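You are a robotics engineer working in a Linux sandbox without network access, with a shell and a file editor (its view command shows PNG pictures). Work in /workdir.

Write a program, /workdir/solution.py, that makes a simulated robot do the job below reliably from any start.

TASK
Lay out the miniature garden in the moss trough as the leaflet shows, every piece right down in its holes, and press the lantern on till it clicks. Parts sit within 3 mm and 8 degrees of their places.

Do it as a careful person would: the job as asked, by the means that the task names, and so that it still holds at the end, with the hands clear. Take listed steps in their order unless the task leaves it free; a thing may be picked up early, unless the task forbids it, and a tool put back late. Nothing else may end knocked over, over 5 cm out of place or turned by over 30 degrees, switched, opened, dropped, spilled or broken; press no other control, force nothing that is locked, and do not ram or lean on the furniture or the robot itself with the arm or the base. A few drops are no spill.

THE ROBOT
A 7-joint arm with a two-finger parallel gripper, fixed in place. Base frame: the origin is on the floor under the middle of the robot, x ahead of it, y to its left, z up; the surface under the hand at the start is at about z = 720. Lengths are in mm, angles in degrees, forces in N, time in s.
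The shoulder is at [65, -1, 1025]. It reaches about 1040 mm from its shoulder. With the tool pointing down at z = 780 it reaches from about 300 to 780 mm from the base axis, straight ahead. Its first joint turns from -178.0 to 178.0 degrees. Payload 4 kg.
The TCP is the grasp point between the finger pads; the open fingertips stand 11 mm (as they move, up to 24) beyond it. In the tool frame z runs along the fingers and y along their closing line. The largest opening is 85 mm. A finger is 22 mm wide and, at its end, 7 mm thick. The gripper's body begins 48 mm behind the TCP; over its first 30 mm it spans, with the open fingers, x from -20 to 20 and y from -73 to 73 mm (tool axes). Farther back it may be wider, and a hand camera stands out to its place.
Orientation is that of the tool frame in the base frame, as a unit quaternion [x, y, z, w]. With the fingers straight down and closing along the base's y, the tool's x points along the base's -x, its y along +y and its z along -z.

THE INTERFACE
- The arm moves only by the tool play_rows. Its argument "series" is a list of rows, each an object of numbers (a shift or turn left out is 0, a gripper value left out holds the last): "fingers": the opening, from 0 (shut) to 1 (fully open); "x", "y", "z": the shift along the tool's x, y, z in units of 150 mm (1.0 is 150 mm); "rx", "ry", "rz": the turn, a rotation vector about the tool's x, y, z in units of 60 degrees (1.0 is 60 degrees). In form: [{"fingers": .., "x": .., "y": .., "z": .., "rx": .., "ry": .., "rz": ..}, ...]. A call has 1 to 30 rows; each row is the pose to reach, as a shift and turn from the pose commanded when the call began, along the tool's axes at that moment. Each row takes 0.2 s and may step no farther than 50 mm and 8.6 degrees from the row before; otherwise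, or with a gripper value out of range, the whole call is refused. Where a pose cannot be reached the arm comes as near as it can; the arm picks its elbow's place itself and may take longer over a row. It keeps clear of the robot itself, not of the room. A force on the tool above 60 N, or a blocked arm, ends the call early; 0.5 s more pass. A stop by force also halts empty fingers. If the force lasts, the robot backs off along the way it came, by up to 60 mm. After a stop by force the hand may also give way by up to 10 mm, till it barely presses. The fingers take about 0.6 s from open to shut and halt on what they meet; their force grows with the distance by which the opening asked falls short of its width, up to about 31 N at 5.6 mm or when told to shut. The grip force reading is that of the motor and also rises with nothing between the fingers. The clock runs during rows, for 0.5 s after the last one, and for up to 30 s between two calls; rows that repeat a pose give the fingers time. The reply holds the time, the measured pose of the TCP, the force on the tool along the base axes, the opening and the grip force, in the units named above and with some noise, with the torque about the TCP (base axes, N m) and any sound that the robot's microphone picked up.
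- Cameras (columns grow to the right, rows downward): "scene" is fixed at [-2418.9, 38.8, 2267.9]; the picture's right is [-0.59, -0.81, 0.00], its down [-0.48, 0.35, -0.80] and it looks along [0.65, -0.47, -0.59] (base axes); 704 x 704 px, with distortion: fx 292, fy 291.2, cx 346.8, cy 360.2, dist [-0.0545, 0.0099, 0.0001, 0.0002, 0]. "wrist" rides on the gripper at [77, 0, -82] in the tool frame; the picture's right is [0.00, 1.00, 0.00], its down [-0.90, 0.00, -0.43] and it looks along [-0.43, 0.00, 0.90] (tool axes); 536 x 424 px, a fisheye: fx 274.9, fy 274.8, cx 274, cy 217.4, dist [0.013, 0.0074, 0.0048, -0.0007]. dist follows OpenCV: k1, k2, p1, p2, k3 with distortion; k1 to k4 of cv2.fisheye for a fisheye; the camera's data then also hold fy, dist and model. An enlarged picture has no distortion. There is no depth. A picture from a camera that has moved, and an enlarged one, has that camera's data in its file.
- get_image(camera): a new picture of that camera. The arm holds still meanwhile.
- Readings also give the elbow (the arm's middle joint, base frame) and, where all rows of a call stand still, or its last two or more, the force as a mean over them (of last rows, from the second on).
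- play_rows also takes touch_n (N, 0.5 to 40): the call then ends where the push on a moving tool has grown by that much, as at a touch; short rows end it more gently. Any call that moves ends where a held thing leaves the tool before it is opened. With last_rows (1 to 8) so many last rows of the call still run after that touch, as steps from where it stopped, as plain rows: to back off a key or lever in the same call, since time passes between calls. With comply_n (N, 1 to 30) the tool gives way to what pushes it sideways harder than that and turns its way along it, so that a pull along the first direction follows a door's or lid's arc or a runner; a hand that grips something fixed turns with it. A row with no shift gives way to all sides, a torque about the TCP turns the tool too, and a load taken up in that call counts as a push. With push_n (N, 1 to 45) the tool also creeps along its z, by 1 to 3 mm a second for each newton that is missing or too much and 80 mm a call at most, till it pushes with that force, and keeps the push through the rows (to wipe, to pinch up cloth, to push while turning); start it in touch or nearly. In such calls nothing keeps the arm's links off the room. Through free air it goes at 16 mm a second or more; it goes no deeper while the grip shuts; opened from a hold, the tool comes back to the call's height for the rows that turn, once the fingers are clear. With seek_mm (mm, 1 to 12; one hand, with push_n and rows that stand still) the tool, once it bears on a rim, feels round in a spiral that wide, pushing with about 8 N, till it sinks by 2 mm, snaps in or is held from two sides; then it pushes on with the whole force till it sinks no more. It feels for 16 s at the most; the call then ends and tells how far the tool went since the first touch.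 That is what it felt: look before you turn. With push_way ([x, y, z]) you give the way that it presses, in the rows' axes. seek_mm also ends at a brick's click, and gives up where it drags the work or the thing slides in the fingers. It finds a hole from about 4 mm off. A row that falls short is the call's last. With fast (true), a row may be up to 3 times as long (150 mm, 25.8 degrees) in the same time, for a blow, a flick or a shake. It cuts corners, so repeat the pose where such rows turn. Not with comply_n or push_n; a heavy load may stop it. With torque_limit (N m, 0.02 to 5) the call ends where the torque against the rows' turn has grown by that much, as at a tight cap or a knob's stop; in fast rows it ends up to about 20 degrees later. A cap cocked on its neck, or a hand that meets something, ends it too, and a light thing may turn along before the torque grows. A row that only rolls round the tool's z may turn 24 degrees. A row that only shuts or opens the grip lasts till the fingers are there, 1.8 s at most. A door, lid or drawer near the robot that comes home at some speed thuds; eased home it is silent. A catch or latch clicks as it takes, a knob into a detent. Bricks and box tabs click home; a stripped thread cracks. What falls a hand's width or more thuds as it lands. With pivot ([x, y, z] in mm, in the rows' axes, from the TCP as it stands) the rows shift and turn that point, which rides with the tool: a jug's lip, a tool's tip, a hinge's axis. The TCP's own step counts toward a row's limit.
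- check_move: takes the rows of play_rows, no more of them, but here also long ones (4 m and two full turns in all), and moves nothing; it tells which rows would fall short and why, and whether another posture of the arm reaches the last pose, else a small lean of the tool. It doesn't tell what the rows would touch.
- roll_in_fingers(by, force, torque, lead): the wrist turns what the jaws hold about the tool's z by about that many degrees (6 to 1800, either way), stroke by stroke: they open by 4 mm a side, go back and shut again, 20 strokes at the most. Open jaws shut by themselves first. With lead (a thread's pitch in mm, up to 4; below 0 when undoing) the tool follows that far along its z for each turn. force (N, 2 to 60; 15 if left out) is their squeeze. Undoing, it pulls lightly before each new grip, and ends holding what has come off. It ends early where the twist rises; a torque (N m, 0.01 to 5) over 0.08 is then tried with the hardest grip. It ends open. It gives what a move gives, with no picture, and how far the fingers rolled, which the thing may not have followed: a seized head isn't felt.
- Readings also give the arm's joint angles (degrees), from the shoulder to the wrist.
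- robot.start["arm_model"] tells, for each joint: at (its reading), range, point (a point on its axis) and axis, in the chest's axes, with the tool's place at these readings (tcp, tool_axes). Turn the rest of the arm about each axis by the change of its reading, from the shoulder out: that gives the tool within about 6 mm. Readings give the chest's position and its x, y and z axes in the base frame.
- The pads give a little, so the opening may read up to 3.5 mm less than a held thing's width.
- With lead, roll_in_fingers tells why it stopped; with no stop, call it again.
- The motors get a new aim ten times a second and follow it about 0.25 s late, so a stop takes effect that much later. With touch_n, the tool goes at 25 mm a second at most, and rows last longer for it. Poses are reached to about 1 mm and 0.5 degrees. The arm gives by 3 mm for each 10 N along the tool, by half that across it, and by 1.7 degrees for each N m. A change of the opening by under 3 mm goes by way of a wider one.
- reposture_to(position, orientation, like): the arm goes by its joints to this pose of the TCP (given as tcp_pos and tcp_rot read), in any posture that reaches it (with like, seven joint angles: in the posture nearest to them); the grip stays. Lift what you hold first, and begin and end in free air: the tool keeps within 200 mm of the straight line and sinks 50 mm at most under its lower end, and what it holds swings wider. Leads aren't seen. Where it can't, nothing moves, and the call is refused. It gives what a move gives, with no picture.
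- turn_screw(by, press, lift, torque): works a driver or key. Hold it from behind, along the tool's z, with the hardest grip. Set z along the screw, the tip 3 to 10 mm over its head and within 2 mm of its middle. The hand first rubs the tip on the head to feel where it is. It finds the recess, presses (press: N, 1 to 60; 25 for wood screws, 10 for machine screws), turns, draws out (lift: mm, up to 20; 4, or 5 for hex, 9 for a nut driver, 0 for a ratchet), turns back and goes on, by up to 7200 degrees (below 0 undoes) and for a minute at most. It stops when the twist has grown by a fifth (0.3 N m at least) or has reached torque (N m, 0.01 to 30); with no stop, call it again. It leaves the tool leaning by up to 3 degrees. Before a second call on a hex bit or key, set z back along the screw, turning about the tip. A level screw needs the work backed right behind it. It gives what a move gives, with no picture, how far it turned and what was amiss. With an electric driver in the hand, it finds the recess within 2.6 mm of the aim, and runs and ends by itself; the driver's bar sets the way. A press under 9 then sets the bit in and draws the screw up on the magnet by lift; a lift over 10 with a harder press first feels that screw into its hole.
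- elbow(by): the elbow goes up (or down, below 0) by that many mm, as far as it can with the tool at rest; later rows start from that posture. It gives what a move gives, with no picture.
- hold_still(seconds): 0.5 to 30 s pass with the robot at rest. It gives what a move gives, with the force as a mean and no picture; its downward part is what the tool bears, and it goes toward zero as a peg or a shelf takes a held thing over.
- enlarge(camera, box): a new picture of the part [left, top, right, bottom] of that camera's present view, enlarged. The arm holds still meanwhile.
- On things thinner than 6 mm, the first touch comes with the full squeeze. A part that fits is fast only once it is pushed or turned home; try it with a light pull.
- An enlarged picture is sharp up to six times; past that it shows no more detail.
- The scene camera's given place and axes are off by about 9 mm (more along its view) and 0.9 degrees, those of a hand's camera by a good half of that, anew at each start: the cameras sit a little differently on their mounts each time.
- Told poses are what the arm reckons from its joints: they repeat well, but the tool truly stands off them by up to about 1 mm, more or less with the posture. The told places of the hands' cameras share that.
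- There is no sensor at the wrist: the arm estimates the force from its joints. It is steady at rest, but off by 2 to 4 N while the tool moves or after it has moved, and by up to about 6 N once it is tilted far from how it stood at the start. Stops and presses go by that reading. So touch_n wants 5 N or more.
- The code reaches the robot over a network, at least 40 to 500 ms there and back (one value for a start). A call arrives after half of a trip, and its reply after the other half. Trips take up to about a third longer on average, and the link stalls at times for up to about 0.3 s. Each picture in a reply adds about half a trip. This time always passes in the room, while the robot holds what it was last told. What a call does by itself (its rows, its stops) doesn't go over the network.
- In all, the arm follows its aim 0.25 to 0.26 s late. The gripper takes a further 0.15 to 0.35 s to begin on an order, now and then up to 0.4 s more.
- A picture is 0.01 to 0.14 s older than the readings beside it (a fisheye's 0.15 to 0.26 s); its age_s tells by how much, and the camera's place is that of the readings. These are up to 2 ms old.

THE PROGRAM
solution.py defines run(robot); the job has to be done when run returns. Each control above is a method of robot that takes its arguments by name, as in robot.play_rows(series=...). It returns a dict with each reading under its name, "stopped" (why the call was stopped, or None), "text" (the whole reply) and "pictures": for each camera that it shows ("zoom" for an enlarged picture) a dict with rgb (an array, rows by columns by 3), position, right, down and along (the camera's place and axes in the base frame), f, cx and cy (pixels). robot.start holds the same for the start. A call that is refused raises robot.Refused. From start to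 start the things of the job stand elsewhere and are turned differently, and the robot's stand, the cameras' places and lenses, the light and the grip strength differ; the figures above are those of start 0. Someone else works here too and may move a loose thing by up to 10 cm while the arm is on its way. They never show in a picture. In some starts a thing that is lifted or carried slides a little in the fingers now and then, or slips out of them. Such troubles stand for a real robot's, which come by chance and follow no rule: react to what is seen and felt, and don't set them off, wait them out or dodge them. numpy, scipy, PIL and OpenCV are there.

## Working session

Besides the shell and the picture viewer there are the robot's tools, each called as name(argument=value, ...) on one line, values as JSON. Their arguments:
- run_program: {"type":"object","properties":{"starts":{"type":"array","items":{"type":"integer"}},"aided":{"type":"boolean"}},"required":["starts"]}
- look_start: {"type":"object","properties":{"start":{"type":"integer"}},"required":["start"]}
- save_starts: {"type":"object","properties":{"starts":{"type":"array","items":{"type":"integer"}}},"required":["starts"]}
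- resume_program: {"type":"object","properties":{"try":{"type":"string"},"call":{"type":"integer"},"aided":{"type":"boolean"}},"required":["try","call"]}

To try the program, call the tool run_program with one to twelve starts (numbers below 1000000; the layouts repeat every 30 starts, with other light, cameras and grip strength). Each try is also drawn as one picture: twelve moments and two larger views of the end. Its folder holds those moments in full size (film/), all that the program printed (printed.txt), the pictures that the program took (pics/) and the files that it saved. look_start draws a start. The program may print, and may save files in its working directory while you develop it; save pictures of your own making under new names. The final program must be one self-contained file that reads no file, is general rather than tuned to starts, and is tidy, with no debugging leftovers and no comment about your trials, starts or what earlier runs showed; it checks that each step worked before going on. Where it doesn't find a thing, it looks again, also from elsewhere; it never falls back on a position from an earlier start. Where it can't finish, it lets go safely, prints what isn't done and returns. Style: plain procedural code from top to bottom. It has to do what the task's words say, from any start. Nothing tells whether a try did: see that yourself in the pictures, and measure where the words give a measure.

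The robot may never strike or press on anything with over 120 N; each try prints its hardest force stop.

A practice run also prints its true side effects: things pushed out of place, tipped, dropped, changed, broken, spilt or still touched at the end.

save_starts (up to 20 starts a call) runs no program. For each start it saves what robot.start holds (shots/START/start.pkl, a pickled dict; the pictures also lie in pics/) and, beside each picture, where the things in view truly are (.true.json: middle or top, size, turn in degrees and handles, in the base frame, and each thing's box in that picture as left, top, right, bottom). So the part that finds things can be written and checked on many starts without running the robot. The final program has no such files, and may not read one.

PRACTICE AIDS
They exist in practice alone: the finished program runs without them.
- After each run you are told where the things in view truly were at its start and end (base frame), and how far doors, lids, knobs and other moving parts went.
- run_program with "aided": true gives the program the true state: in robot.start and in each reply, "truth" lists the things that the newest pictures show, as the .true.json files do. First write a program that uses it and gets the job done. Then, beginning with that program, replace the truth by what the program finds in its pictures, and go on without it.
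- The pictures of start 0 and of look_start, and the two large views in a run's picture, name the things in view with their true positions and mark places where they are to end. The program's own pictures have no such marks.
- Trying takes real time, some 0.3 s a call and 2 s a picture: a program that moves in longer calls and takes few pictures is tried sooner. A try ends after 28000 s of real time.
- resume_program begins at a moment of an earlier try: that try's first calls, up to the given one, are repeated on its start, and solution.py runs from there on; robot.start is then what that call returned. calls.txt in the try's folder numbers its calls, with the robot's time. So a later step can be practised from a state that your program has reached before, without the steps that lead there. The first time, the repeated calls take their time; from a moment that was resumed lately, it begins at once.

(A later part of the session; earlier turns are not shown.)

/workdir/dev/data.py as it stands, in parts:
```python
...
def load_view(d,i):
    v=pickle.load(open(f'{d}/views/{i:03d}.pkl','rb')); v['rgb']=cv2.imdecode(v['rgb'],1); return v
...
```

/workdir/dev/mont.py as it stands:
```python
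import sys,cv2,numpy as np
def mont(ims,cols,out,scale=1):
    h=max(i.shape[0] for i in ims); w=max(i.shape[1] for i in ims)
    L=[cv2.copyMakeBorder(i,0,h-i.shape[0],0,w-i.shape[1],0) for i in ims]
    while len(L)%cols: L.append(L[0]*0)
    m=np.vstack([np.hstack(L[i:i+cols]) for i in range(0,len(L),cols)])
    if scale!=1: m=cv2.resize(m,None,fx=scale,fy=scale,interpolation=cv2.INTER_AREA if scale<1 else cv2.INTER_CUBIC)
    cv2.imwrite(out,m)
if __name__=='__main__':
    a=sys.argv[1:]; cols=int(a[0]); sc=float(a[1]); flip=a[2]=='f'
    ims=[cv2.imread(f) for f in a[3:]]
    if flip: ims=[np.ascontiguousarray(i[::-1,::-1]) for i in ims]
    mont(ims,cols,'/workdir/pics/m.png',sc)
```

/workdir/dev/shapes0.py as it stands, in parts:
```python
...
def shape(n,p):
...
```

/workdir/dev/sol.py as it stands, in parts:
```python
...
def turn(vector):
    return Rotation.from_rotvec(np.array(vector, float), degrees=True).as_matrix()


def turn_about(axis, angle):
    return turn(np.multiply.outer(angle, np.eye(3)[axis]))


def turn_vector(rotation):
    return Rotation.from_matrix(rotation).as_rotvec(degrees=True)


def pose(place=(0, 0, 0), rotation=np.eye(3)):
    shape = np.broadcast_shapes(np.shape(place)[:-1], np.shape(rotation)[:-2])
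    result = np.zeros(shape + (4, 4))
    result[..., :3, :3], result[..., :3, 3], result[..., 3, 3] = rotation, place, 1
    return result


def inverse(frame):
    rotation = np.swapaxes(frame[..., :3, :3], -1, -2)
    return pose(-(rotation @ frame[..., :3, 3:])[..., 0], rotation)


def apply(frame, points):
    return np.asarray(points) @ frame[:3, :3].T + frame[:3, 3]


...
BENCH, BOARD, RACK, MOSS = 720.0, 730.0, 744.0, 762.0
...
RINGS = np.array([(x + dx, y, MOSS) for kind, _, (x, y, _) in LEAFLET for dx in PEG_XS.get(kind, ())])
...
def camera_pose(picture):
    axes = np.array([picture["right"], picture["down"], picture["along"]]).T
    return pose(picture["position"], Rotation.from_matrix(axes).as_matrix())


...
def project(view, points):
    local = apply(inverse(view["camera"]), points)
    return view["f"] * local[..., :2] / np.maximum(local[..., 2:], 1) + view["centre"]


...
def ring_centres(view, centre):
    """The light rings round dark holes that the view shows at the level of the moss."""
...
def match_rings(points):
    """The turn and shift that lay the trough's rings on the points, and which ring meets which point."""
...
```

```bash
cd /workdir; cat src/c_motion.py
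```

```text
# ---------------------------------------------------------------- room for the hand
# "job" is a dict with the robot, its last reply, the calibration and all that is known of the pieces.

class Setback(Exception):
    """A step did not work out; the piece is tried again from a new look."""


def set_room(job):
    """Takes in where the trough and the leaflet stand; till the leaflet is found, it is given a wide berth."""
    trough = placed(job["trough"], TROUGH)
    scenery = GROUND + NEIGHBOURS + rack_marks() + trough + placed(job["trough"], trough_marks())
    if job["tent"] is None:
        card = [prism_x("any", (-220, 470), [(150, BENCH), (450, BENCH), (245, 990), (450, 990)])]
    else:
        card = placed(job["tent"], TENT)
        scenery += card
    job["scenery"] = make_solid(scenery, 500)
    job["room"] = make_solid(GROUND + NEIGHBOURS + KEEP_OUT + trough + card, 500)
    ledges = make_solid(GROUND + NEIGHBOURS + trough + card, 8)["edge"]
    job["ledges"] = ledges[((ledges > (-600, -400, BENCH + 5)) & (ledges < (600, 460, 1000))).all(1)]


@lru_cache(None)
def outline_points(kind, spacing=5):
    """Points that stand in for a piece in checks for room."""
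    solid = solid_of(kind)
    points = np.r_[solid["corners"], solid["edge"], solid["skin"]]
    points = points[np.argsort(-length(points - solid["middle"]))]
    return points[np.unique(np.floor(points / spacing), axis=0, return_index=True)[1]]


def middle_of(piece):
    return apply(piece["pose"], solid_of(piece["kind"])["middle"])


def others(job, *left_out):
    return [p for p in job["pieces"] if p["pose"] is not None and not any(p is q for q in left_out)]


def spread(frames, points):
    """The points as each of the frames places them."""
    frames = np.float32(frames)
    return np.float32(points) @ frames[:, :3, :3].transpose(0, 2, 1) + frames[:, None, :3, 3]


def least_distance(solid, points, wanted, enough):
    """For each row of points, the least distance of the wanted ones from the solid."""
    gaps = np.full(wanted.shape, enough, np.float32)
    if wanted.any():
        gaps[wanted] = distance(solid, points[wanted])
    return gaps.min(1, initial=enough)


def hand_to_points(tools, gap, points, enough=25):
    local = spread(inverse(tools), points)
    x, y, z = abs(local[..., 0]), abs(local[..., 1]), local[..., 2]
    near = (z < 25 + enough) & (y < 75 + enough) & (x < np.where(z > enough - 70, 20, 105) + enough)
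    return least_distance(hand_solid(round(gap)), local, near, enough)


def hand_to_room(job, tools, gap, enough=25):
    hand = hand_solid(round(gap))
    points = spread(tools, hand["corners"])
    near = (points[..., 2] < MOSS + enough) | (abs(points[..., 0]) > 465 - enough) | (points[..., 1] > 150 - enough)
    return least_distance(job["room"], points, near, enough)


def points_near(job, pieces, tools, reach):
    points = np.concatenate([job["ledges"]] + [apply(p["pose"], outline_points(p["kind"])) for p in pieces])
    places = tools[:, :3, 3]
    return points[((points > places.min(0) - reach) & (points < places.max(0) + reach)).all(1)]


def piece_clearance(job, piece, poses, room=True, enough=25):
    """How far the piece stays from the other pieces, and from the room, in each of the poses."""
    points = spread(poses, outline_points(piece["kind"]))
    gaps = least_distance(job["room"], points, np.full(points.shape[:2], room), enough)
    for other in others(job, piece):
        solid = solid_of(other["kind"])
        near = length(points - middle_of(other)) < solid["radius"] + enough
        gaps = np.minimum(gaps, least_distance(solid, apply(inverse(other["pose"]), points), near, enough))
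    return gaps


def clearance(job, tools, gap, left_out=None):
    """How far the hand, with what it holds, stays from everything in each of the tool poses."""
    held = job["held"]
    gaps = np.minimum(hand_to_room(job, tools, gap),
                      hand_to_points(tools, gap, points_near(job, others(job, held, left_out), tools, 260)))
    if held is not None:
        gaps = np.minimum(gaps, piece_clearance(job, held, tools @ job["hold"]))
    return gaps


# ---------------------------------------------------------------- the arm

JOINT_LIMITS = np.array([175, 126, 175, 145, 175, 117, 175])
TOOL_DOWN = np.diag([1.0, -1.0, -1.0])


def arm_sizes(start):
    model = start["arm_model"]
    first, shoulder, _, elbow, _, wrist, _ = np.array(model["point"])
    return (np.r_[first[:2], shoulder[2]] + start["chest position"],
            length(elbow - shoulder), length(wrist - elbow), length(model["tcp"] - wrist))


def joint_angles(job, tools, swivel=0.0):
    """Joint angles for the tool poses, with the elbow up and swung aside by the swivel; elbow 0 if out of reach."""
    shoulder, upper, fore, hand = job["arm"]
    tools = job["kit"] @ tools
    wrist = tools[:, :3, 3] - hand * tools[:, :3, 2] - shoulder
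    out, far = unit(wrist), np.clip(length(wrist), 150, upper + fore - 1e-3)[:, None]
    rise = unit(UP - out * out[:, 2:])
    rise = rise * np.cos(np.radians(swivel)) + np.cross(out, rise) * np.sin(np.radians(swivel))
    ahead = (upper ** 2 - fore ** 2 + far ** 2) / (2 * far)
    elbow = out * ahead + rise * np.sqrt(upper ** 2 - ahead ** 2)
    angles, frame = [], np.eye(3)[None]
    for sign, limb in ((1, elbow), (-1, out * far - elbow), (-1, tools[:, :3, 2])):
        local = (limb[:, None] @ frame)[:, 0]
        around, bend = np.degrees(np.arctan2(local[:, 1], local[:, 0])), angle_between(local, UP)
        frame = frame @ turn_about(2, around) @ turn_about(1, bend)
        angles += [sign * around, bend]
    local = (-tools[:, None, :3, 0] @ frame)[:, 0]
    return np.stack(angles + [-np.degrees(np.arctan2(local[:, 1], local[:, 0]))], 1)


def jacobian(job, angles):
    """How the tool shifts and turns (base axes) with each joint."""
    model, frame, points, axes = job["model"], np.eye(4), [], []
    rotations = turn((angles - model["at"])[:, None] * model["axis"])
    for point, axis, rotation in zip(model["point"], model["axis"], rotations):
        points.append(apply(frame, point))
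        axes.append(frame[:3, :3] @ axis)
        frame = frame @ pose(point - rotation @ point, rotation)
    return np.c_[np.radians(np.cross(axes, apply(frame, model["tcp"]) - points)), axes].T


def joints_along(job, tools):
    """The joint angles that the arm will take through the poses, moving its joints as little as it can."""
    tools = job["kit"] @ np.r_[[tool_pose(job)], tools]
    swings = turn_vector(tools[1:, :3, :3] @ tools[:-1, :3, :3].transpose(0, 2, 1))
    angles = [np.array(job["reply"]["joint angles"])]
    for step in np.c_[np.diff(tools[:, :3, 3], axis=0), swings]:
        halfway = angles[-1] + np.linalg.pinv(jacobian(job, angles[-1])) @ step / 2
        angles.append(angles[-1] + np.linalg.pinv(jacobian(job, halfway)) @ step)
    return np.array(angles)


def wrapped(angle):
    return (angle + 180) % 360 - 180


def wrist_trouble(q):
    """0 for a wrist bent the usual way, 1 for one that is nearly straight or bent back."""
    return np.clip(np.maximum(2 - q[:, 5] / 15, abs(q[:, 4]) / 30 - 2.5), 0, 1)


def arm_strain(job, tools):
    """0 where the arm is at ease, growing toward its limits, infinite beyond them."""
    q = joint_angles(job, tools)
    spare = np.min([q[:, 3] - 12, JOINT_LIMITS[3] - 5 - q[:, 3], JOINT_LIMITS[5] - 5 - q[:, 5]], axis=0)
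    radius = length((job["kit"] @ tools)[:, :2, 3])
    twist = abs(wrapped(q[:, 4] + q[:, 6]))
    strain = np.clip(1 - spare / 14, 0, 1) + 0.6 * wrist_trouble(q) + np.clip(twist / 40 - 3.5, 0, 1)
    return np.where((spare > 0) & (radius > 290), strain, np.inf)


def robot_foot(job):
    return apply(inverse(job["kit"]), job["arm"][0] * [1, 1, 0])


def tool_pose(job):
    reply = job["reply"]
    return inverse(job["kit"]) @ pose(reply["tcp_pos"], Rotation.from_quat(reply["tcp_rot"]).as_matrix())


def finger_gap(job):
    return job["reply"]["finger_gap"]


def as_rows(job, tools):
    steps = inverse(tool_pose(job)) @ np.asarray(tools)
    swings = turn_vector(steps[:, :3, :3])
    for i in range(1, len(swings)):
        if length(swings[i] - swings[i - 1]) > 180:
            swings[i] -= 360 * unit(swings[i])
    values = np.c_[steps[:, :3, 3] / 150, swings / 60]
    return [dict(zip(("x", "y", "z", "rx", "ry", "rz"), row.tolist())) for row in values]


def opening(gap):
    return {"fingers": float(np.clip(gap / OPEN, 0, 1))}


def line(start, end, step=40.0):
    """Tool poses along the straight way, a row apart."""
    shift, swing = end[:3, 3] - start[:3, 3], turn_vector(end[:3, :3] @ start[:3, :3].T)
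    count = int(max(length(shift) / step, length(swing) / 7.5)) + 1
    share = np.arange(1, count + 1)[:, None] / count
    return pose(start[:3, 3] + share * shift, turn(share * swing) @ start[:3, :3])


def play(job, rows, **options):
    try:
        job["reply"] = job["robot"].play_rows(series=rows, **options)
    except job["robot"].Refused as reason:
        raise Setback(f"the move was refused ({reason})")
    sound = job["reply"]["text"].partition("heard:")[2].partition("\n")[0]
    job["clicked"] |= "snap" in sound or "click" in sound


def short_of(job, tool):
    return length(tool_pose(job)[:3, 3] - tool[:3, 3])


def follow(job, tools, gap=None):
    """Runs through the poses and comes to rest in the last one; the fingers move once there is room for that."""
    tools = np.concatenate([tools, tools[-1:], tools[-1:]])
    moving = np.zeros(len(tools), bool) if gap is None else np.logical_or.accumulate(clearance(job, tools, gap) > 8)
    for part in batches(np.arange(len(tools)), 30):
        play(job, [dict(row, **opening(gap)) if moving[i] else row for i, row in zip(part, as_rows(job, tools[part]))])
        if job["reply"]["stopped"] or short_of(job, tools[part[-1]]) > 12:
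            raise Setback(f"the arm stopped short ({job['reply']['stopped']})")


def move_straight(job, tool, step=40.0):
    follow(job, line(tool_pose(job), tool, step))


def set_fingers(job, gap):
    play(job, [opening(gap)])


def lean_and_twist(tool):
    lean = least_turn(-UP, tool[:3, 2])
    across = lean.T @ tool[:3, 0]
    return turn_vector(lean), np.degrees(np.arctan2(across[1], across[0]))


def crossing(start, end, long_way, bulge):
    """Tool poses from start to end, twisting the short or long way round, with the bulge as an added lean halfway."""
    (lean, twist), (end_lean, end_twist) = lean_and_twist(start), lean_and_twist(end)
    swing = wrapped(end_twist - twist)
    swing -= 360 * np.sign(swing) * long_way
    shift = end[:3, 3] - start[:3, 3]
    share = np.linspace(0, 1, 41)[:, None]
    for _ in range(2):
        leans = lean + share * (end_lean - lean) + np.sin(np.pi * share) * bulge
        rotations = turn(leans) @ turn_about(2, twist + share[:, 0] * swing) @ TOOL_DOWN
        tools = pose(start[:3, 3] + share * shift, rotations)
        rate = length(turn_vector(rotations[1:] @ rotations[:-1].transpose(0, 2, 1))).max() * (len(share) - 1)
        share = np.linspace(0, 1, int(max(length(shift) / 38, rate / 7.5)) + 2)[:, None]
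    return tools


def eased(job, tools):
    """The poses, leaned outward where the arm would otherwise be stretched or its wrist bent too far."""
    axes = unit(np.cross(tools[:, :3, 3] - robot_foot(job), UP))
    for _ in range(18):
        q = joint_angles(job, tools)
        tools = pose(tools[:, :3, 3], turn(axes * ((q[:, 3:4] < 16) | (q[:, 5:6] > 110))) @ tools[:, :3, :3])
    return tools


def clear_route(job, tools, gap):
    """The crossing, raised as far as it takes to pass over everything; None if that is not enough."""
    start, end = tools[0], tools[-1]
    halfway = shifted(tools[1:], (tools[0, :3, 3] - tools[1, :3, 3]) / 2)
    for floor in np.arange(min(start[2, 3], end[2, 3]), max(1120, start[2, 3] + 1), 12):
        raised = np.concatenate([tools, halfway])
        raised = eased(job, shifted(raised, np.maximum(floor - raised[:, 2, 3:], 0) * UP))
        if all(clearance(job, raised, g).min() >= 12 for g in {round(gap), round(finger_gap(job))}):
            raised = raised[:len(tools)]
            return np.concatenate([line(start, raised[0]), raised[1:], line(raised[-1], end, 25)])
    return None


def within_limits(job, tools):
    """Whether the arm gets through the poses smoothly, no joint at its end, and leaves its wrist the usual way."""
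    q = joints_along(job, tools)
    smooth = abs(np.diff(q, axis=0)).max() < 22
    inside = (abs(q) < np.maximum(JOINT_LIMITS - 2, abs(q[0]) + 1)).all() and q[:, 3].min() > min(6, q[0, 3] - 1)
    return smooth and inside and (q[-1, 5] > 0 or wrist_trouble(joint_angles(job, tools[-1:]))[0] > 0)


def robot_agrees(job, tools):
    picks = np.unique(np.linspace(0, len(tools) - 1, min(len(tools), 30)).round().astype(int))
    try:
        reply = job["robot"].check_move(series=as_rows(job, tools[picks]))
    except job["robot"].Refused:
        log("check refused")  # DEV
        return False
    if "short" in reply["text"]: log("CHECK", reply["text"][:300])  # DEV
    return "short" not in reply["text"]


def find_route(job, tool, gap, onward, fussy=True):
    """A clear route that the arm can take, and from which it can go on to the onward pose."""
    ahead = line(tool, onward, 15)
    out = unit(tool[:3, 3] - robot_foot(job) - tool[2, 3] * UP)
    for bulge, long_way in product((0, 25, -25, 45, -45), (False, True)):
        tools = crossing(tool_pose(job), tool, long_way, bulge * out)
        if not fussy or within_limits(job, np.r_[tools, ahead]):
            route = clear_route(job, tools, gap)
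            if route is None or fussy and not within_limits(job, route):
                continue
            if robot_agrees(job, np.r_[route, ahead]):
                return route
    return None


def easy_pose(job, toward, radius, height):
    """The tool pointing down with the wrist unwound, that far out from the robot toward the point."""
    foot = robot_foot(job)
    out = unit((toward - foot) * [1, 1, 0])
    return pose(foot + radius * out + height * UP, frame_along(-UP, out))


def change_posture(job, toward):
    """Goes by the joints to an easy posture high above the bench."""
    for radius, height in ((430, 1000), (350, 1080), (500, 1060)):
        tool = easy_pose(job, toward, radius, height)
        base = job["kit"] @ tool
        with suppress(job["robot"].Refused):
            job["reply"] = job["robot"].reposture_to(
                position=base[:3, 3].tolist(), orientation=Rotation.from_matrix(base[:3, :3]).as_quat().tolist(),
                like=joint_angles(job, tool[None])[0].tolist())
            return not job["reply"]["stopped"]
    return False


def raise_elbow(job):
    """Keeps the elbow up, away from the furniture, as the plans assume."""
    shoulder, upper, _, _ = job["arm"]
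    pitch = joint_angles(job, tool_pose(job)[None])[0, 1]
    sag = shoulder[2] + upper * np.cos(np.radians(pitch)) - job["reply"]["elbow"][2]
    if sag > 25:
        log("elbow", sag, job["reply"]["joint angles"])  # DEV
        with suppress(job["robot"].Refused):
            job["reply"] = job["robot"].elbow(by=float(sag))
        log("  now", job["reply"]["joint angles"])  # DEV


def untangle(job, tool, fully):
    """Makes a halt in an easy pose on the way to the tool pose; fully: high up, with a fresh posture."""
    here = tool_pose(job)
    between = np.clip((here + tool)[:3, 3] / 2, [-250, -80, 0], [300, 30, 950])
    radius = np.clip(length((between - robot_foot(job))[:2]), 470, 600)
    halt = easy_pose(job, between, 430, 1000) if fully else easy_pose(job, between, radius, max(between[2], 920))
    route = find_route(job, halt, finger_gap(job), halt, fussy=not fully)
    log("untangle", fully, route is not None, job["reply"]["joint angles"], joint_angles(job, tool[None]).round())  # DEV
    if route is not None:
        follow(job, route)
    elif fully:
        for goal in (shifted(here, max(halt[2, 3] - here[2, 3], 0) * UP), pose(halt[:3, 3], here[:3, :3])):
            play(job, as_rows(job, line(tool_pose(job), goal)))
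    if fully and tool_pose(job)[2, 3] > 950:
        change_posture(job, between)


def travel(job, tool, gap=None, onward=None):
    """Takes the tool to the pose over everything in its way."""
    for attempt in range(3):
        if attempt:
            untangle(job, tool, fully=attempt == 2)
        raise_elbow(job)
        route = find_route(job, tool, gap or finger_gap(job), tool if onward is None else onward, fussy=attempt < 2)
        if route is not None:
            return follow(job, route, gap)
    raise Setback("the arm finds no way there")
```

```bash
cd /workdir; cat > dev/cal1.py <<'E'
from data import *
import json
out={}
for d in sorted(glob.glob('/workdir/runs/01[3-9]_*')):
    fs=sorted(glob.glob(d+'/pics/???_zoom.json'))[:7]
    vs=[]
    for f in fs:
        p=json.load(open(f)); rgb=cv2.imread(f[:-4]+'png')[...,::-1].copy()
        vs.append(dict(rgb=rgb,f=p['f'],centre=np.array([p['cx'],p['cy']]),camera=camera_pose(p),age=p['age_s']))
    v=vs[1]; eye=v['camera'][:3,3]; ray=v['camera'][:3,:3]@np.r_[np.array(v['rgb'].shape[1::-1])/2-v['centre'],v['f']]
    c=eye+ray*(MOSS-eye[2])/ray[2]
    kit,rings,_=match_rings(ring_centres(vs[0],c))
    seen=[]
    for v in vs:
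        v['camera']=inverse(kit)@v['camera']
        pts=ring_centres(v,np.array([0,-5,MOSS])); _,rings,found=match_rings(pts)
        if len(rings)>=8: seen.append(({k:x for k,x in v.items() if k!='rgb'},RINGS[rings],project(v,pts[found])))
    out[os.path.basename(d)]=(kit,seen)
    print(d,len(seen),[len(s[1]) for s in seen],kit[:3,3],turn_vector(kit[:3,:3])[2],flush=True)
pickle.dump(out,open('/workdir/dev/cal.pkl','wb'))
E
cd dev; python3 cal1.py | tail -8
cat > cal2.py <<'E'
from data import *
D=pickle.load(open('cal.pkl','rb'))
def old(seen):
    def corrections(x): return pose(x[:3], turn(x[3:6])), pose(x[6:9], turn_about(2, x[9]))
    def misfit(x):
        mount, kit = corrections(x)
        return np.concatenate([(project(dict(view, camera=view["camera"] @ mount), apply(kit, rings)) - pixels).ravel() for view, rings, pixels in seen])
    r=least_squares(misfit, np.zeros(10), loss="soft_l1", f_scale=0.5); return r.x,r.fun.std()
def single(s):
    view,rings,pixels=s
    f=lambda x:(project(dict(view,camera=view['camera']@pose(x[:3],turn(x[3:6]))),rings)-pixels).ravel()
    r=least_squares(f,np.zeros(6)); return r.x,r.fun.std()
def new(seen,px=0.1,sl=0.4,sr=None,ms=5,mr=0.5):
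    n=len(seen)
    def misfit(x):
        mount, kit = pose(x[:3], turn(x[3:6])), pose(x[6:9], turn_about(2, x[9]))
        s=x[10:].reshape(n,-1)
        return np.concatenate([(project(dict(view, camera=view["camera"] @ mount @ (pose(rotation=turn(e[3:])) if sr else np.eye(4))), apply(kit, rings)+e[:3]) - pixels).ravel()/px for (view, rings, pixels),e in zip(seen,s)]+[s[:,:3].ravel()/sl,x[:3]/ms,x[3:6]/mr]+([s[:,3:].ravel()/sr] if sr else []))
    r=least_squares(misfit, np.zeros(10+n*(6 if sr else 3)), loss="soft_l1", f_scale=3); return r.x,r.fun.std()
if __name__=='__main__':
  for k,(kit,seen) in D.items():
    h=turn_vector(kit[:3,:3])[2]; he=lambda x:(h+x[9]+22.5)%45-22.5
    a,s=old(seen[1:]); b,t=new(seen[1:])
    print(k,'old %.2f z %.1f res %.2f'%(he(a),a[8],s),a[:6].round(1),'| new %.2f z %.1f res %.2f'%(he(b),b[8],t),b[:6].round(1),'slack %.2f'%b[10:].std(),'single %.2f'%np.mean([single(s)[1] for s in seen]))
E
python3 cal2.py
```

```text
/workdir/runs/017_start57 7 [16, 16, 16, 16, 16, 16, 16] [533.58 126.17   0.  ] -90.00000000000003
/workdir/runs/018_start1001 7 [16, 16, 16, 16, 16, 16, 16] [528.47 -27.71   0.  ] -91.00000000000001
/workdir/runs/018_start2002 7 [16, 16, 12, 16, 16, 14, 16] [523.5  128.98   0.  ] -90.00000000000003
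/workdir/runs/018_start3003 7 [15, 16, 16, 16, 16, 15, 16] [527.1   27.38   0.  ] -90.00000000000003
/workdir/runs/018_start4004 7 [16, 16, 16, 16, 16, 16, 16] [360.37 460.52   0.  ] -45.00000000000002
/workdir/runs/018_start5005 7 [16, 16, 16, 16, 16, 16, 16] [ 425.38 -461.26    0.  ] -135.0
/workdir/runs/018_start6008 7 [16, 16, 16, 16, 16, 16, 16] [578.06 173.72   0.  ] -90.00000000000003
/workdir/runs/019_start2002 7 [16, 16, 14, 16, 16, 14, 16] [523.47 128.91   0.  ] -90.00000000000003
013_start11 old 0.04 z 0.5 res 0.21 [-1.4 -1.8  8.4  0.6  0.2 -0.1] | new 0.06 z 0.4 res 0.57 [-1.5 -2.6  8.3  0.5  0.3 -0.1] slack 0.15 single 0.05
013_start13 old 0.09 z 0.6 res 0.13 [-1.8  2.1  2.5 -0.5  0.1  0.1] | new 0.04 z 0.6 res 0.42 [-1.8  2.   2.5 -0.5  0.1  0.1] slack 0.08 single 0.03
013_start14 old 0.14 z 0.5 res 0.13 [-2.7 -3.8 -9.2 -0.3  0.1  0.2] | new 0.12 z 0.4 res 0.41 [-2.8 -3.7 -9.1 -0.3  0.2  0.2] slack 0.10 single 0.03
013_start15 old 0.14 z 1.1 res 0.18 [ 1.2 -0.4  1.3  0.1 -0.2  0.2] | new 0.04 z 1.1 res 0.45 [ 1.3 -0.2  1.4  0.1 -0.2  0.3] slack 0.12 single 0.03
013_start16 old 0.42 z 0.2 res 0.19 [-2.9  1.1  2.9  0.2  0.2 -0.5] | new 0.13 z 0.3 res 0.38 [-3.2  0.8  2.8  0.1  0.1 -0.2] slack 0.12 single 0.03
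013_start3 old -0.02 z 0.2 res 0.22 [-3.4  3.7  8.7  0.1  0.5  0.2] | new -0.02 z 0.3 res 0.52 [-2.7  3.5  8.5  0.   0.3  0.2] slack 0.12 single 0.04
014_start10 old 0.02 z 0.4 res 0.21 [-0.6  0.4  6.2 -0.5  0.3 -0.1] | new 0.11 z 0.5 res 0.50 [-1.   0.8  6.3 -0.4  0.4 -0.2] slack 0.11 single 0.03
014_start18 old -0.02 z 0.4 res 0.27 [ 4.8  5.3 -4.6 -0.4  0.5 -0.8] | new 0.00 z 0.3 res 0.67 [ 5.4  5.8 -4.4 -0.3  0.4 -0.8] slack 0.23 single 0.03
014_start2 old 0.06 z -0.0 res 0.19 [-0.8 -0.  -0.5 -0.4  0.3 -0.7] | new 0.02 z 0.1 res 0.42 [-1.2  0.5 -0.5 -0.3  0.4 -0.6] slack 0.13 single 0.03
014_start21 old -0.64 z 0.2 res 0.31 [-6.3 -0.4  3.  -0.1  0.   0.7] | new -0.21 z 0.3 res 0.51 [-5.7 -0.4  2.9 -0.1 -0.   0.2] slack 0.17 single 0.03
014_start4 old 0.16 z 0.6 res 0.15 [ 3.5  3.  -1.1  0.5 -0.1  0.3] | new 0.05 z 0.6 res 0.47 [ 3.7  2.9 -1.1  0.5 -0.2  0.4] slack 0.10 single 0.04
014_start8 old 0.20 z 0.4 res 0.12 [ 2.6 -1.   9.3  0.2 -0.3 -0.4] | new 0.07 z 0.5 res 0.50 [ 2.2 -0.8  9.2  0.2 -0.2 -0.3] slack 0.08 single 0.03
015_start10 old -0.09 z 0.5 res 0.20 [-1.1  0.1  6.1 -0.6  0.4  0. ] | new 0.11 z 0.5 res 0.48 [-1.   0.9  6.2 -0.5  0.4 -0.2] slack 0.12 single 0.03
015_start24 old -0.17 z 1.0 res 0.14 [2.4 4.4 4.1 0.1 0.2 0.1] | new -0.08 z 1.0 res 0.45 [ 2.4  4.4  4.1  0.2  0.2 -0. ] slack 0.10 single 0.03
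015_start28 old -0.65 z 0.1 res 0.15 [ -0.7  -0.4 -16.1   0.2  -0.1   0.4] | new -0.10 z -0.1 res 0.41 [ -2.    0.6 -15.6   0.4   0.2  -0.1] slack 0.12 single 0.02
015_start29 old 0.15 z 0.4 res 0.12 [ 3.5 -4.4 -5.  -0.   0.3 -0.1] | new 0.09 z 0.4 res 0.41 [ 3.3 -4.1 -4.9  0.   0.3  0. ] slack 0.11 single 0.03
015_start5 old 0.13 z 1.4 res 0.26 [ 0.9 -0.4  5.7  0.  -0.   0.1] | new 0.01 z 1.4 res 0.72 [ 0.5 -0.7  5.5 -0.   0.   0.2] slack 0.26 single 0.04
015_start6 old -0.05 z 0.7 res 0.24 [-3.  -0.6 10.2 -0.   0.3 -0.1] | new -0.15 z 0.7 res 0.72 [-2.4 -0.6 10.1 -0.   0.1 -0.1] slack 0.12 single 0.04
016_start30 old -0.23 z 0.6 res 0.19 [ 1.7 -0.8 -2.1  0.2 -0.3  0.6] | new -0.07 z 0.5 res 0.36 [ 2.3 -1.2 -2.2  0.2 -0.3  0.4] slack 0.12 single 0.03
016_start31 old -0.11 z 0.3 res 0.13 [-0.2  3.9 -4.3  0.2 -0.2  0.1] | new -0.04 z 0.3 res 0.41 [ 0.2  3.7 -4.3  0.2 -0.3  0. ] slack 0.10 single 0.04
016_start37 old -0.35 z 0.5 res 0.26 [-3.7 -1.   4.9 -0.2 -0.1  0.1] | new 0.01 z 0.6 res 0.59 [-3.2 -0.2  4.9 -0.1 -0.1 -0.3] slack 0.14 single 0.03
016_start39 old -0.57 z 0.4 res 0.18 [-1.1  3.3 -1.9 -0.9  0.3  0.3] | new -0.11 z 0.3 res 0.39 [-0.5  3.3 -1.8 -1.   0.3 -0.2] slack 0.12 single 0.03
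016_start42 old -0.08 z 0.7 res 0.31 [-2.3  1.5 14.3  0.4  0.5  0.1] | new 0.02 z 0.6 res 0.56 [-1.9  1.4 14.4  0.4  0.5 -0. ] slack 0.32 single 0.03
016_start47 old -0.57 z 0.7 res 0.32 [ 5.3  1.  -0.6 -0.3 -0.6  0.4] | new -0.11 z 0.7 res 0.47 [ 5.4  0.6 -0.6 -0.3 -0.5 -0. ] slack 0.18 single 0.03
016_start49 old 0.28 z 0.4 res 0.15 [-3.3 -0.2 -7.7  0.6  0.4  0.2] | new 0.14 z 0.4 res 0.48 [-3.4 -0.1 -7.6  0.6  0.4  0.4] slack 0.13 single 0.03
017_start50 old -0.39 z 0.2 res 0.51 [-2.7  2.   9.9 -0.9 -0.1 -0.4] | new -0.15 z 0.5 res 1.01 [-2.5  3.9  9.9 -0.5 -0.1 -0.7] slack 0.28 single 0.04
017_start52 old -0.06 z 2.0 res 0.20 [-4.4  6.1 -3.6  0.3 -0.2  0.2] | new 0.14 z 1.9 res 0.49 [-4.2  6.6 -3.5  0.4 -0.2 -0. ] slack 0.13 single 0.03
017_start53 old -0.20 z 0.6 res 0.29 [-0.3  2.9 -2.2  0.8  0.2  0.3] | new 0.08 z 0.6 res 0.51 [ 0.4  2.9 -2.2  0.8  0.1 -0. ] slack 0.16 single 0.03
017_start55 old 0.28 z 0.1 res 0.33 [ 2.  -0.2  1.1  0.2 -0.3 -0.1] | new 0.08 z 0.1 res 0.81 [ 1.4 -0.7  1.1  0.1 -0.3  0.1] slack 0.30 single 0.03
017_start56 old -0.31 z -0.5 res 0.17 [-3.6 -3.   3.8 -0.1 -0.2  0.4] | new -0.09 z -0.4 res 0.60 [-4.  -3.3  3.7 -0.1 -0.   0.1] slack 0.10 single 0.03
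017_start57 old 0.33 z 0.0 res 0.23 [ 0.9  6.  -2.   0.1 -0.2 -0.3] | new 0.04 z -0.0 res 0.46 [ 0.4  6.2 -1.9  0.1 -0.2 -0. ] slack 0.15 single 0.03
018_start1001 old -0.27 z 0.6 res 0.15 [-1.4 -1.4 -2.1 -0.3 -0.1 -0.2] | new -0.12 z 0.6 res 0.34 [-1.3 -1.5 -2.  -0.3 -0.1 -0.4] slack 0.10 single 0.03
018_start2002 old 1.40 z 0.2 res 0.75 [  5.6  -2.2 -11.3   0.3  -0.   -1.2] | new 0.39 z -0.1 res 0.63 [  5.6  -2.8 -11.    0.2  -0.3  -0.3] slack 0.38 single 0.03
018_start3003 old 0.10 z 0.9 res 0.19 [ 4.8  1.8  7.9  0.  -0.4 -0.2] | new -0.01 z 0.9 res 0.49 [ 4.5  2.   7.9  0.1 -0.3 -0.1] slack 0.11 single 0.04
018_start4004 old -0.04 z 0.4 res 0.26 [-6.1  1.9  0.1 -0.2  0.3 -0. ] | new 0.03 z 0.4 res 0.49 [-6.5  2.4  0.2 -0.1  0.4 -0. ] slack 0.19 single 0.03
018_start5005 old 0.13 z 1.1 res 0.13 [ 2.8 -1.7  1.1 -0.3 -0.3 -0.2] | new 0.03 z 1.1 res 0.41 [ 2.6 -2.   1.1 -0.4 -0.3 -0.1] slack 0.10 single 0.03
018_start6008 old 0.13 z 0.8 res 0.20 [ 0.1  2.8 -2.8  0.2 -0.2 -0.3] | new -0.00 z 0.7 res 0.44 [ 0.5  2.9 -2.8  0.2 -0.3 -0.2] slack 0.14 single 0.03
019_start2002 old 1.10 z 0.2 res 0.73 [  5.8  -1.2 -10.9   0.5  -0.1  -1. ] | new 0.41 z -0.2 res 0.61 [  5.7  -2.9 -10.9   0.2  -0.3  -0.3] slack 0.37 single 0.03
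```

```bash
cd /workdir/dev; cat > cal3.py <<'E'
from cal2 import *
for kw in (dict(px=0.1,sl=0.4),dict(px=0.04,sl=0.4),dict(px=0.04,sl=1.0),dict(px=0.04,sl=0.4,sr=0.03),dict(px=0.04,sl=0.4,sr=0.06),dict(px=0.04,sl=0.4,sr=0.015),dict(px=0.04,sl=0.4,ms=1e3,mr=1e3)):
    H=[];Z=[]
    for k,(kit,seen) in D.items():
        h=turn_vector(kit[:3,:3])[2]; b,t=new(seen[1:],**kw); H.append((h+b[9]+22.5)%45-22.5); Z.append(b[8])
        if k in('018_start2002','017_start50') and kw.get('sr')==0.03: print(k,b[:10],'\n',b[10:].reshape(6,-1))
    H=np.array(H);Z=np.array(Z); print(kw,'heading rms %.3f max %.2f  z mean %.2f sd %.2f'%(np.sqrt((H**2).mean()),abs(H).max(),Z.mean(),Z.std()),flush=True)
E
python3 cal3.py
```

```text
{'px': 0.1, 'sl': 0.4} heading rms 0.127 max 0.41  z mean 0.50 sd 0.43
{'px': 0.04, 'sl': 0.4} heading rms 0.129 max 0.42  z mean 0.50 sd 0.43
{'px': 0.04, 'sl': 1.0} heading rms 0.129 max 0.42  z mean 0.51 sd 0.55
017_start50 [-2.03  3.95  9.96 -0.5  -0.13 -0.74 -2.11 -8.74  0.45  0.88] 
 [[ 0.   -0.08  0.    0.07 -0.01 -0.03]
 [-0.08 -0.26 -0.23  0.05 -0.01 -0.  ]
 [-0.18  0.23 -0.01 -0.03  0.02  0.09]
 [ 0.37  0.17  0.08 -0.01  0.02 -0.08]
 [ 0.3  -0.01  0.08 -0.01  0.04 -0.01]
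 [-0.42 -0.04  0.08 -0.08 -0.08  0.03]]
018_start2002 [  5.59  -2.43 -11.3    0.2   -0.28  -0.16   2.45   3.68   0.34   0.3 ] 
 [[ 0.02  0.19 -0.13 -0.01 -0.    0.01]
 [-0.2   0.64  0.11 -0.02  0.02  0.04]
 [ 0.5  -0.12  0.1  -0.01  0.02 -0.05]
 [-0.36  0.23  0.12 -0.05  0.01  0.02]
 [-0.19 -0.72  0.15  0.03 -0.04 -0.01]
 [ 0.25 -0.24 -0.36  0.08 -0.01 -0.01]]
{'px': 0.04, 'sl': 0.4, 'sr': 0.03} heading rms 0.099 max 0.32  z mean 0.53 sd 0.39
{'px': 0.04, 'sl': 0.4, 'sr': 0.06} heading rms 0.081 max 0.25  z mean 0.54 sd 0.39
{'px': 0.04, 'sl': 0.4, 'sr': 0.015} heading rms 0.106 max 0.34  z mean 0.51 sd 0.39
{'px': 0.04, 'sl': 0.4, 'ms': 1000.0, 'mr': 1000.0} heading rms 0.129 max 0.42  z mean 0.50 sd 0.42
```

```bash
cd /workdir/dev; cat > cal4.py <<'E'
from data import *
import json
for d in ('019_start2002','017_start50','016_start30'):
    d='/workdir/runs/'+d
    fs=sorted(glob.glob(d+'/pics/???_zoom.json'))[:7]
    for i,f in enumerate(fs):
        v=load_view(d,i+1); p=json.load(open(f)); c=v['kit']@v['camera']; q=camera_pose(p)
        print(i,(q-c)[:3,3],(q-c)[:3,3]@c[:3,:3],turn_vector(q[:3,:3]@c[:3,:3].T),p['age_s'],p['f'],v['f'],v['centre'],p['cx'],p['cy'])
E
python3 cal4.py; sed -n 6,10p ../runs/019_start2002/replies.txt | cut -c1-700
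```

```text
0 [0.94 1.13 0.07] [-0.87 -1.19  0.03] [ 0. -0. -0.] 0.183 480.4 480.4 [290.5 260.2] 290.5 260.2
1 [1.02 0.61 0.09] [-1.16 -0.28 -0.05] [-0. -0.  0.] 0.164 436.8 436.8 [269.  407.2] 269.0 407.2
2 [ 1.09  0.76 -0.12] [-0.46 -1.19 -0.41] [-0.  0.  0.] 0.184 418.5 418.5 [268.9 404.6] 268.9 404.6
3 [ 0.29  1.19 -0.2 ] [-1.05 -0.65 -0.06] [-0. -0. -0.] 0.189 418.8 418.8 [271.4 402.6] 271.4 402.6
4 [ 0.73  1.11 -0.14] [ 0.29 -1.29 -0.24] [-0.  0.  0.] 0.192 463.3 463.3 [267.8 405.6] 267.8 405.6
5 [0.92 1.23 0.35] [-1.26 -0.94  0.1 ] [-0.  0.  0.] 0.172 415.8 415.8 [272.6 405.5] 272.6 405.5
6 [-0.05  0.84 -0.17] [-0.06 -0.86 -0.03] [0. 0. 0.] 0.168 542.4 542.4 [269.2 420.7] 269.2 420.7
0 [ 0.19 -1.33 -0.19] [1.33 0.2  0.17] [ 0. -0. -0.] 0.177 486.7 486.7 [246.3 373. ] 246.3 373.0
1 [-0.68 -1.07 -0.13] [ 1.24 -0.3  -0.01] [-0. -0. -0.] 0.17 439.3 439.3 [269.  406.5] 269.0 406.5
2 [ 0.09 -1.55  0.05] [1.38 0.12 0.7 ] [0. 0. 0.] 0.173 417.2 417.2 [270.2 406.8] 270.2 406.8
3 [-0.62 -1.49 -0.45] [1.33 0.65 0.77] [-0.  0.  0.] 0.175 420.5 420.5 [269.1 400.5] 269.1 400.5
4 [ 1.08 -0.65  0.5 ] [1.02 0.6  0.65] [ 0. -0.  0.] 0.189 458.9 458.9 [266.5 410.6] 266.5 410.6
5 [-0.23 -0.98 -0.68] [1.18 0.19 0.19] [-0.  0.  0.] 0.174 417.5 417.5 [264.2 401.3] 264.2 401.3
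6 [ 0.6  -0.53  0.03] [0.61 0.5  0.15] [-0.  0. -0.] 0.195 541.7 541.7 [266.4 423.2] 266.4 423.2
0 [-0.48  0.74  0.05] [-0.87 -0.14 -0.04] [-0. -0. -0.] 0.178 486.0 486.0 [266.6 355.4] 266.6 355.4
1 [-0.46  1.17  0.17] [-0.8   0.98  0.11] [-0. -0.  0.] 0.172 440.1 440.1 [270.2 407.9] 270.2 407.9
2 [-0.75  0.16 -0.26] [-0.69  0.42  0.  ] [0. 0. 0.] 0.18 418.8 418.8 [264.2 402.6] 264.2 402.6
3 [-1.29  0.51  0.34] [-1.27  0.65  0.  ] [ 0. -0. -0.] 0.18 420.9 420.9 [270.2 403.9] 270.2 403.9
4 [-0.87  1.28  0.16] [-0.97  0.98  0.72] [-0. -0. -0.] 0.18 458.0 458.0 [267.8 409.2] 267.8 409.2
5 [-1.09  0.96  0.  ] [-1.3   0.01  0.65] [ 0. -0.  0.] 0.191 415.5 415.5 [267.8 404. ] 267.8 404.0
6 [-0.6  -0.21 -0.03] [-0.62 -0.11 -0.06] [-0. -0.  0.] 0.195 541.7 541.7 [270.6 423.2] 270.6 423.2
6 play_rows {} 13 t: 14.6 | tcp_pos: [459.7, 168.5, 940.7] | tcp_rot: [0.912, -0.384, 0.142, 0.021] | force: [-0.5, 1.0, 0.0] | mean force: [-0.55, 0.94, -0.15] | ft_torque: [-0.23, 0.02, -0.06] | finger_gap: 85.2 | gripper_force: 0.1 | joint angles: [43.7, 18.7, 13.5, 107.9, 14.2, 46.9, -85.8] | elbow: [163.1, 90.1, 1422.9] | joints allow a turn about the tool's z of: [170.0, -310.0] | chest position: [0.1, -0.1, 1024.8] | chest axes: [[1.0, 0.0, 0.0], [0.0, 1.0, 0.0], [0.0, 0.0, 1.0]]
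7 enlarge {'camera': 'wrist', 'box': [149, 21, 398, 291]} 0 1.59 times; it has an f, cx and cy of its own
8 check_move {} 12 every row is in reach
9 play_rows {} 13 t: 19.0 | tcp_pos: [446.2, 191.6, 917.0] | tcp_rot: [0.957, 0.147, 0.123, 0.219] | force: [1.3, -0.5, 1.7] | mean force: [0.9, -0.5, 1.6] | ft_torque: [0.13, 0.3, 0.02] | finger_gap: 85.2 | gripper_force: 0.0 | joint angles: [48.8, 27.4, 3.4, 104.7, 33.1, 57.0, -48.9] | elbow: [192.0, 142.0, 1398.0] | joints allow a turn about the tool's z of: [220.0, -250.0] | chest position: [0.1, -0.1, 1024.8] | chest axes: [[1.0, 0.0, 0.0], [0.0, 1.0, 0.0], [0.0, 0.0, 1.0]]
10 enlarge {'camera': 'wrist', 'box': [144, 17, 403, 295]} 0 1.52 times; it has an f, cx and cy of its own
```

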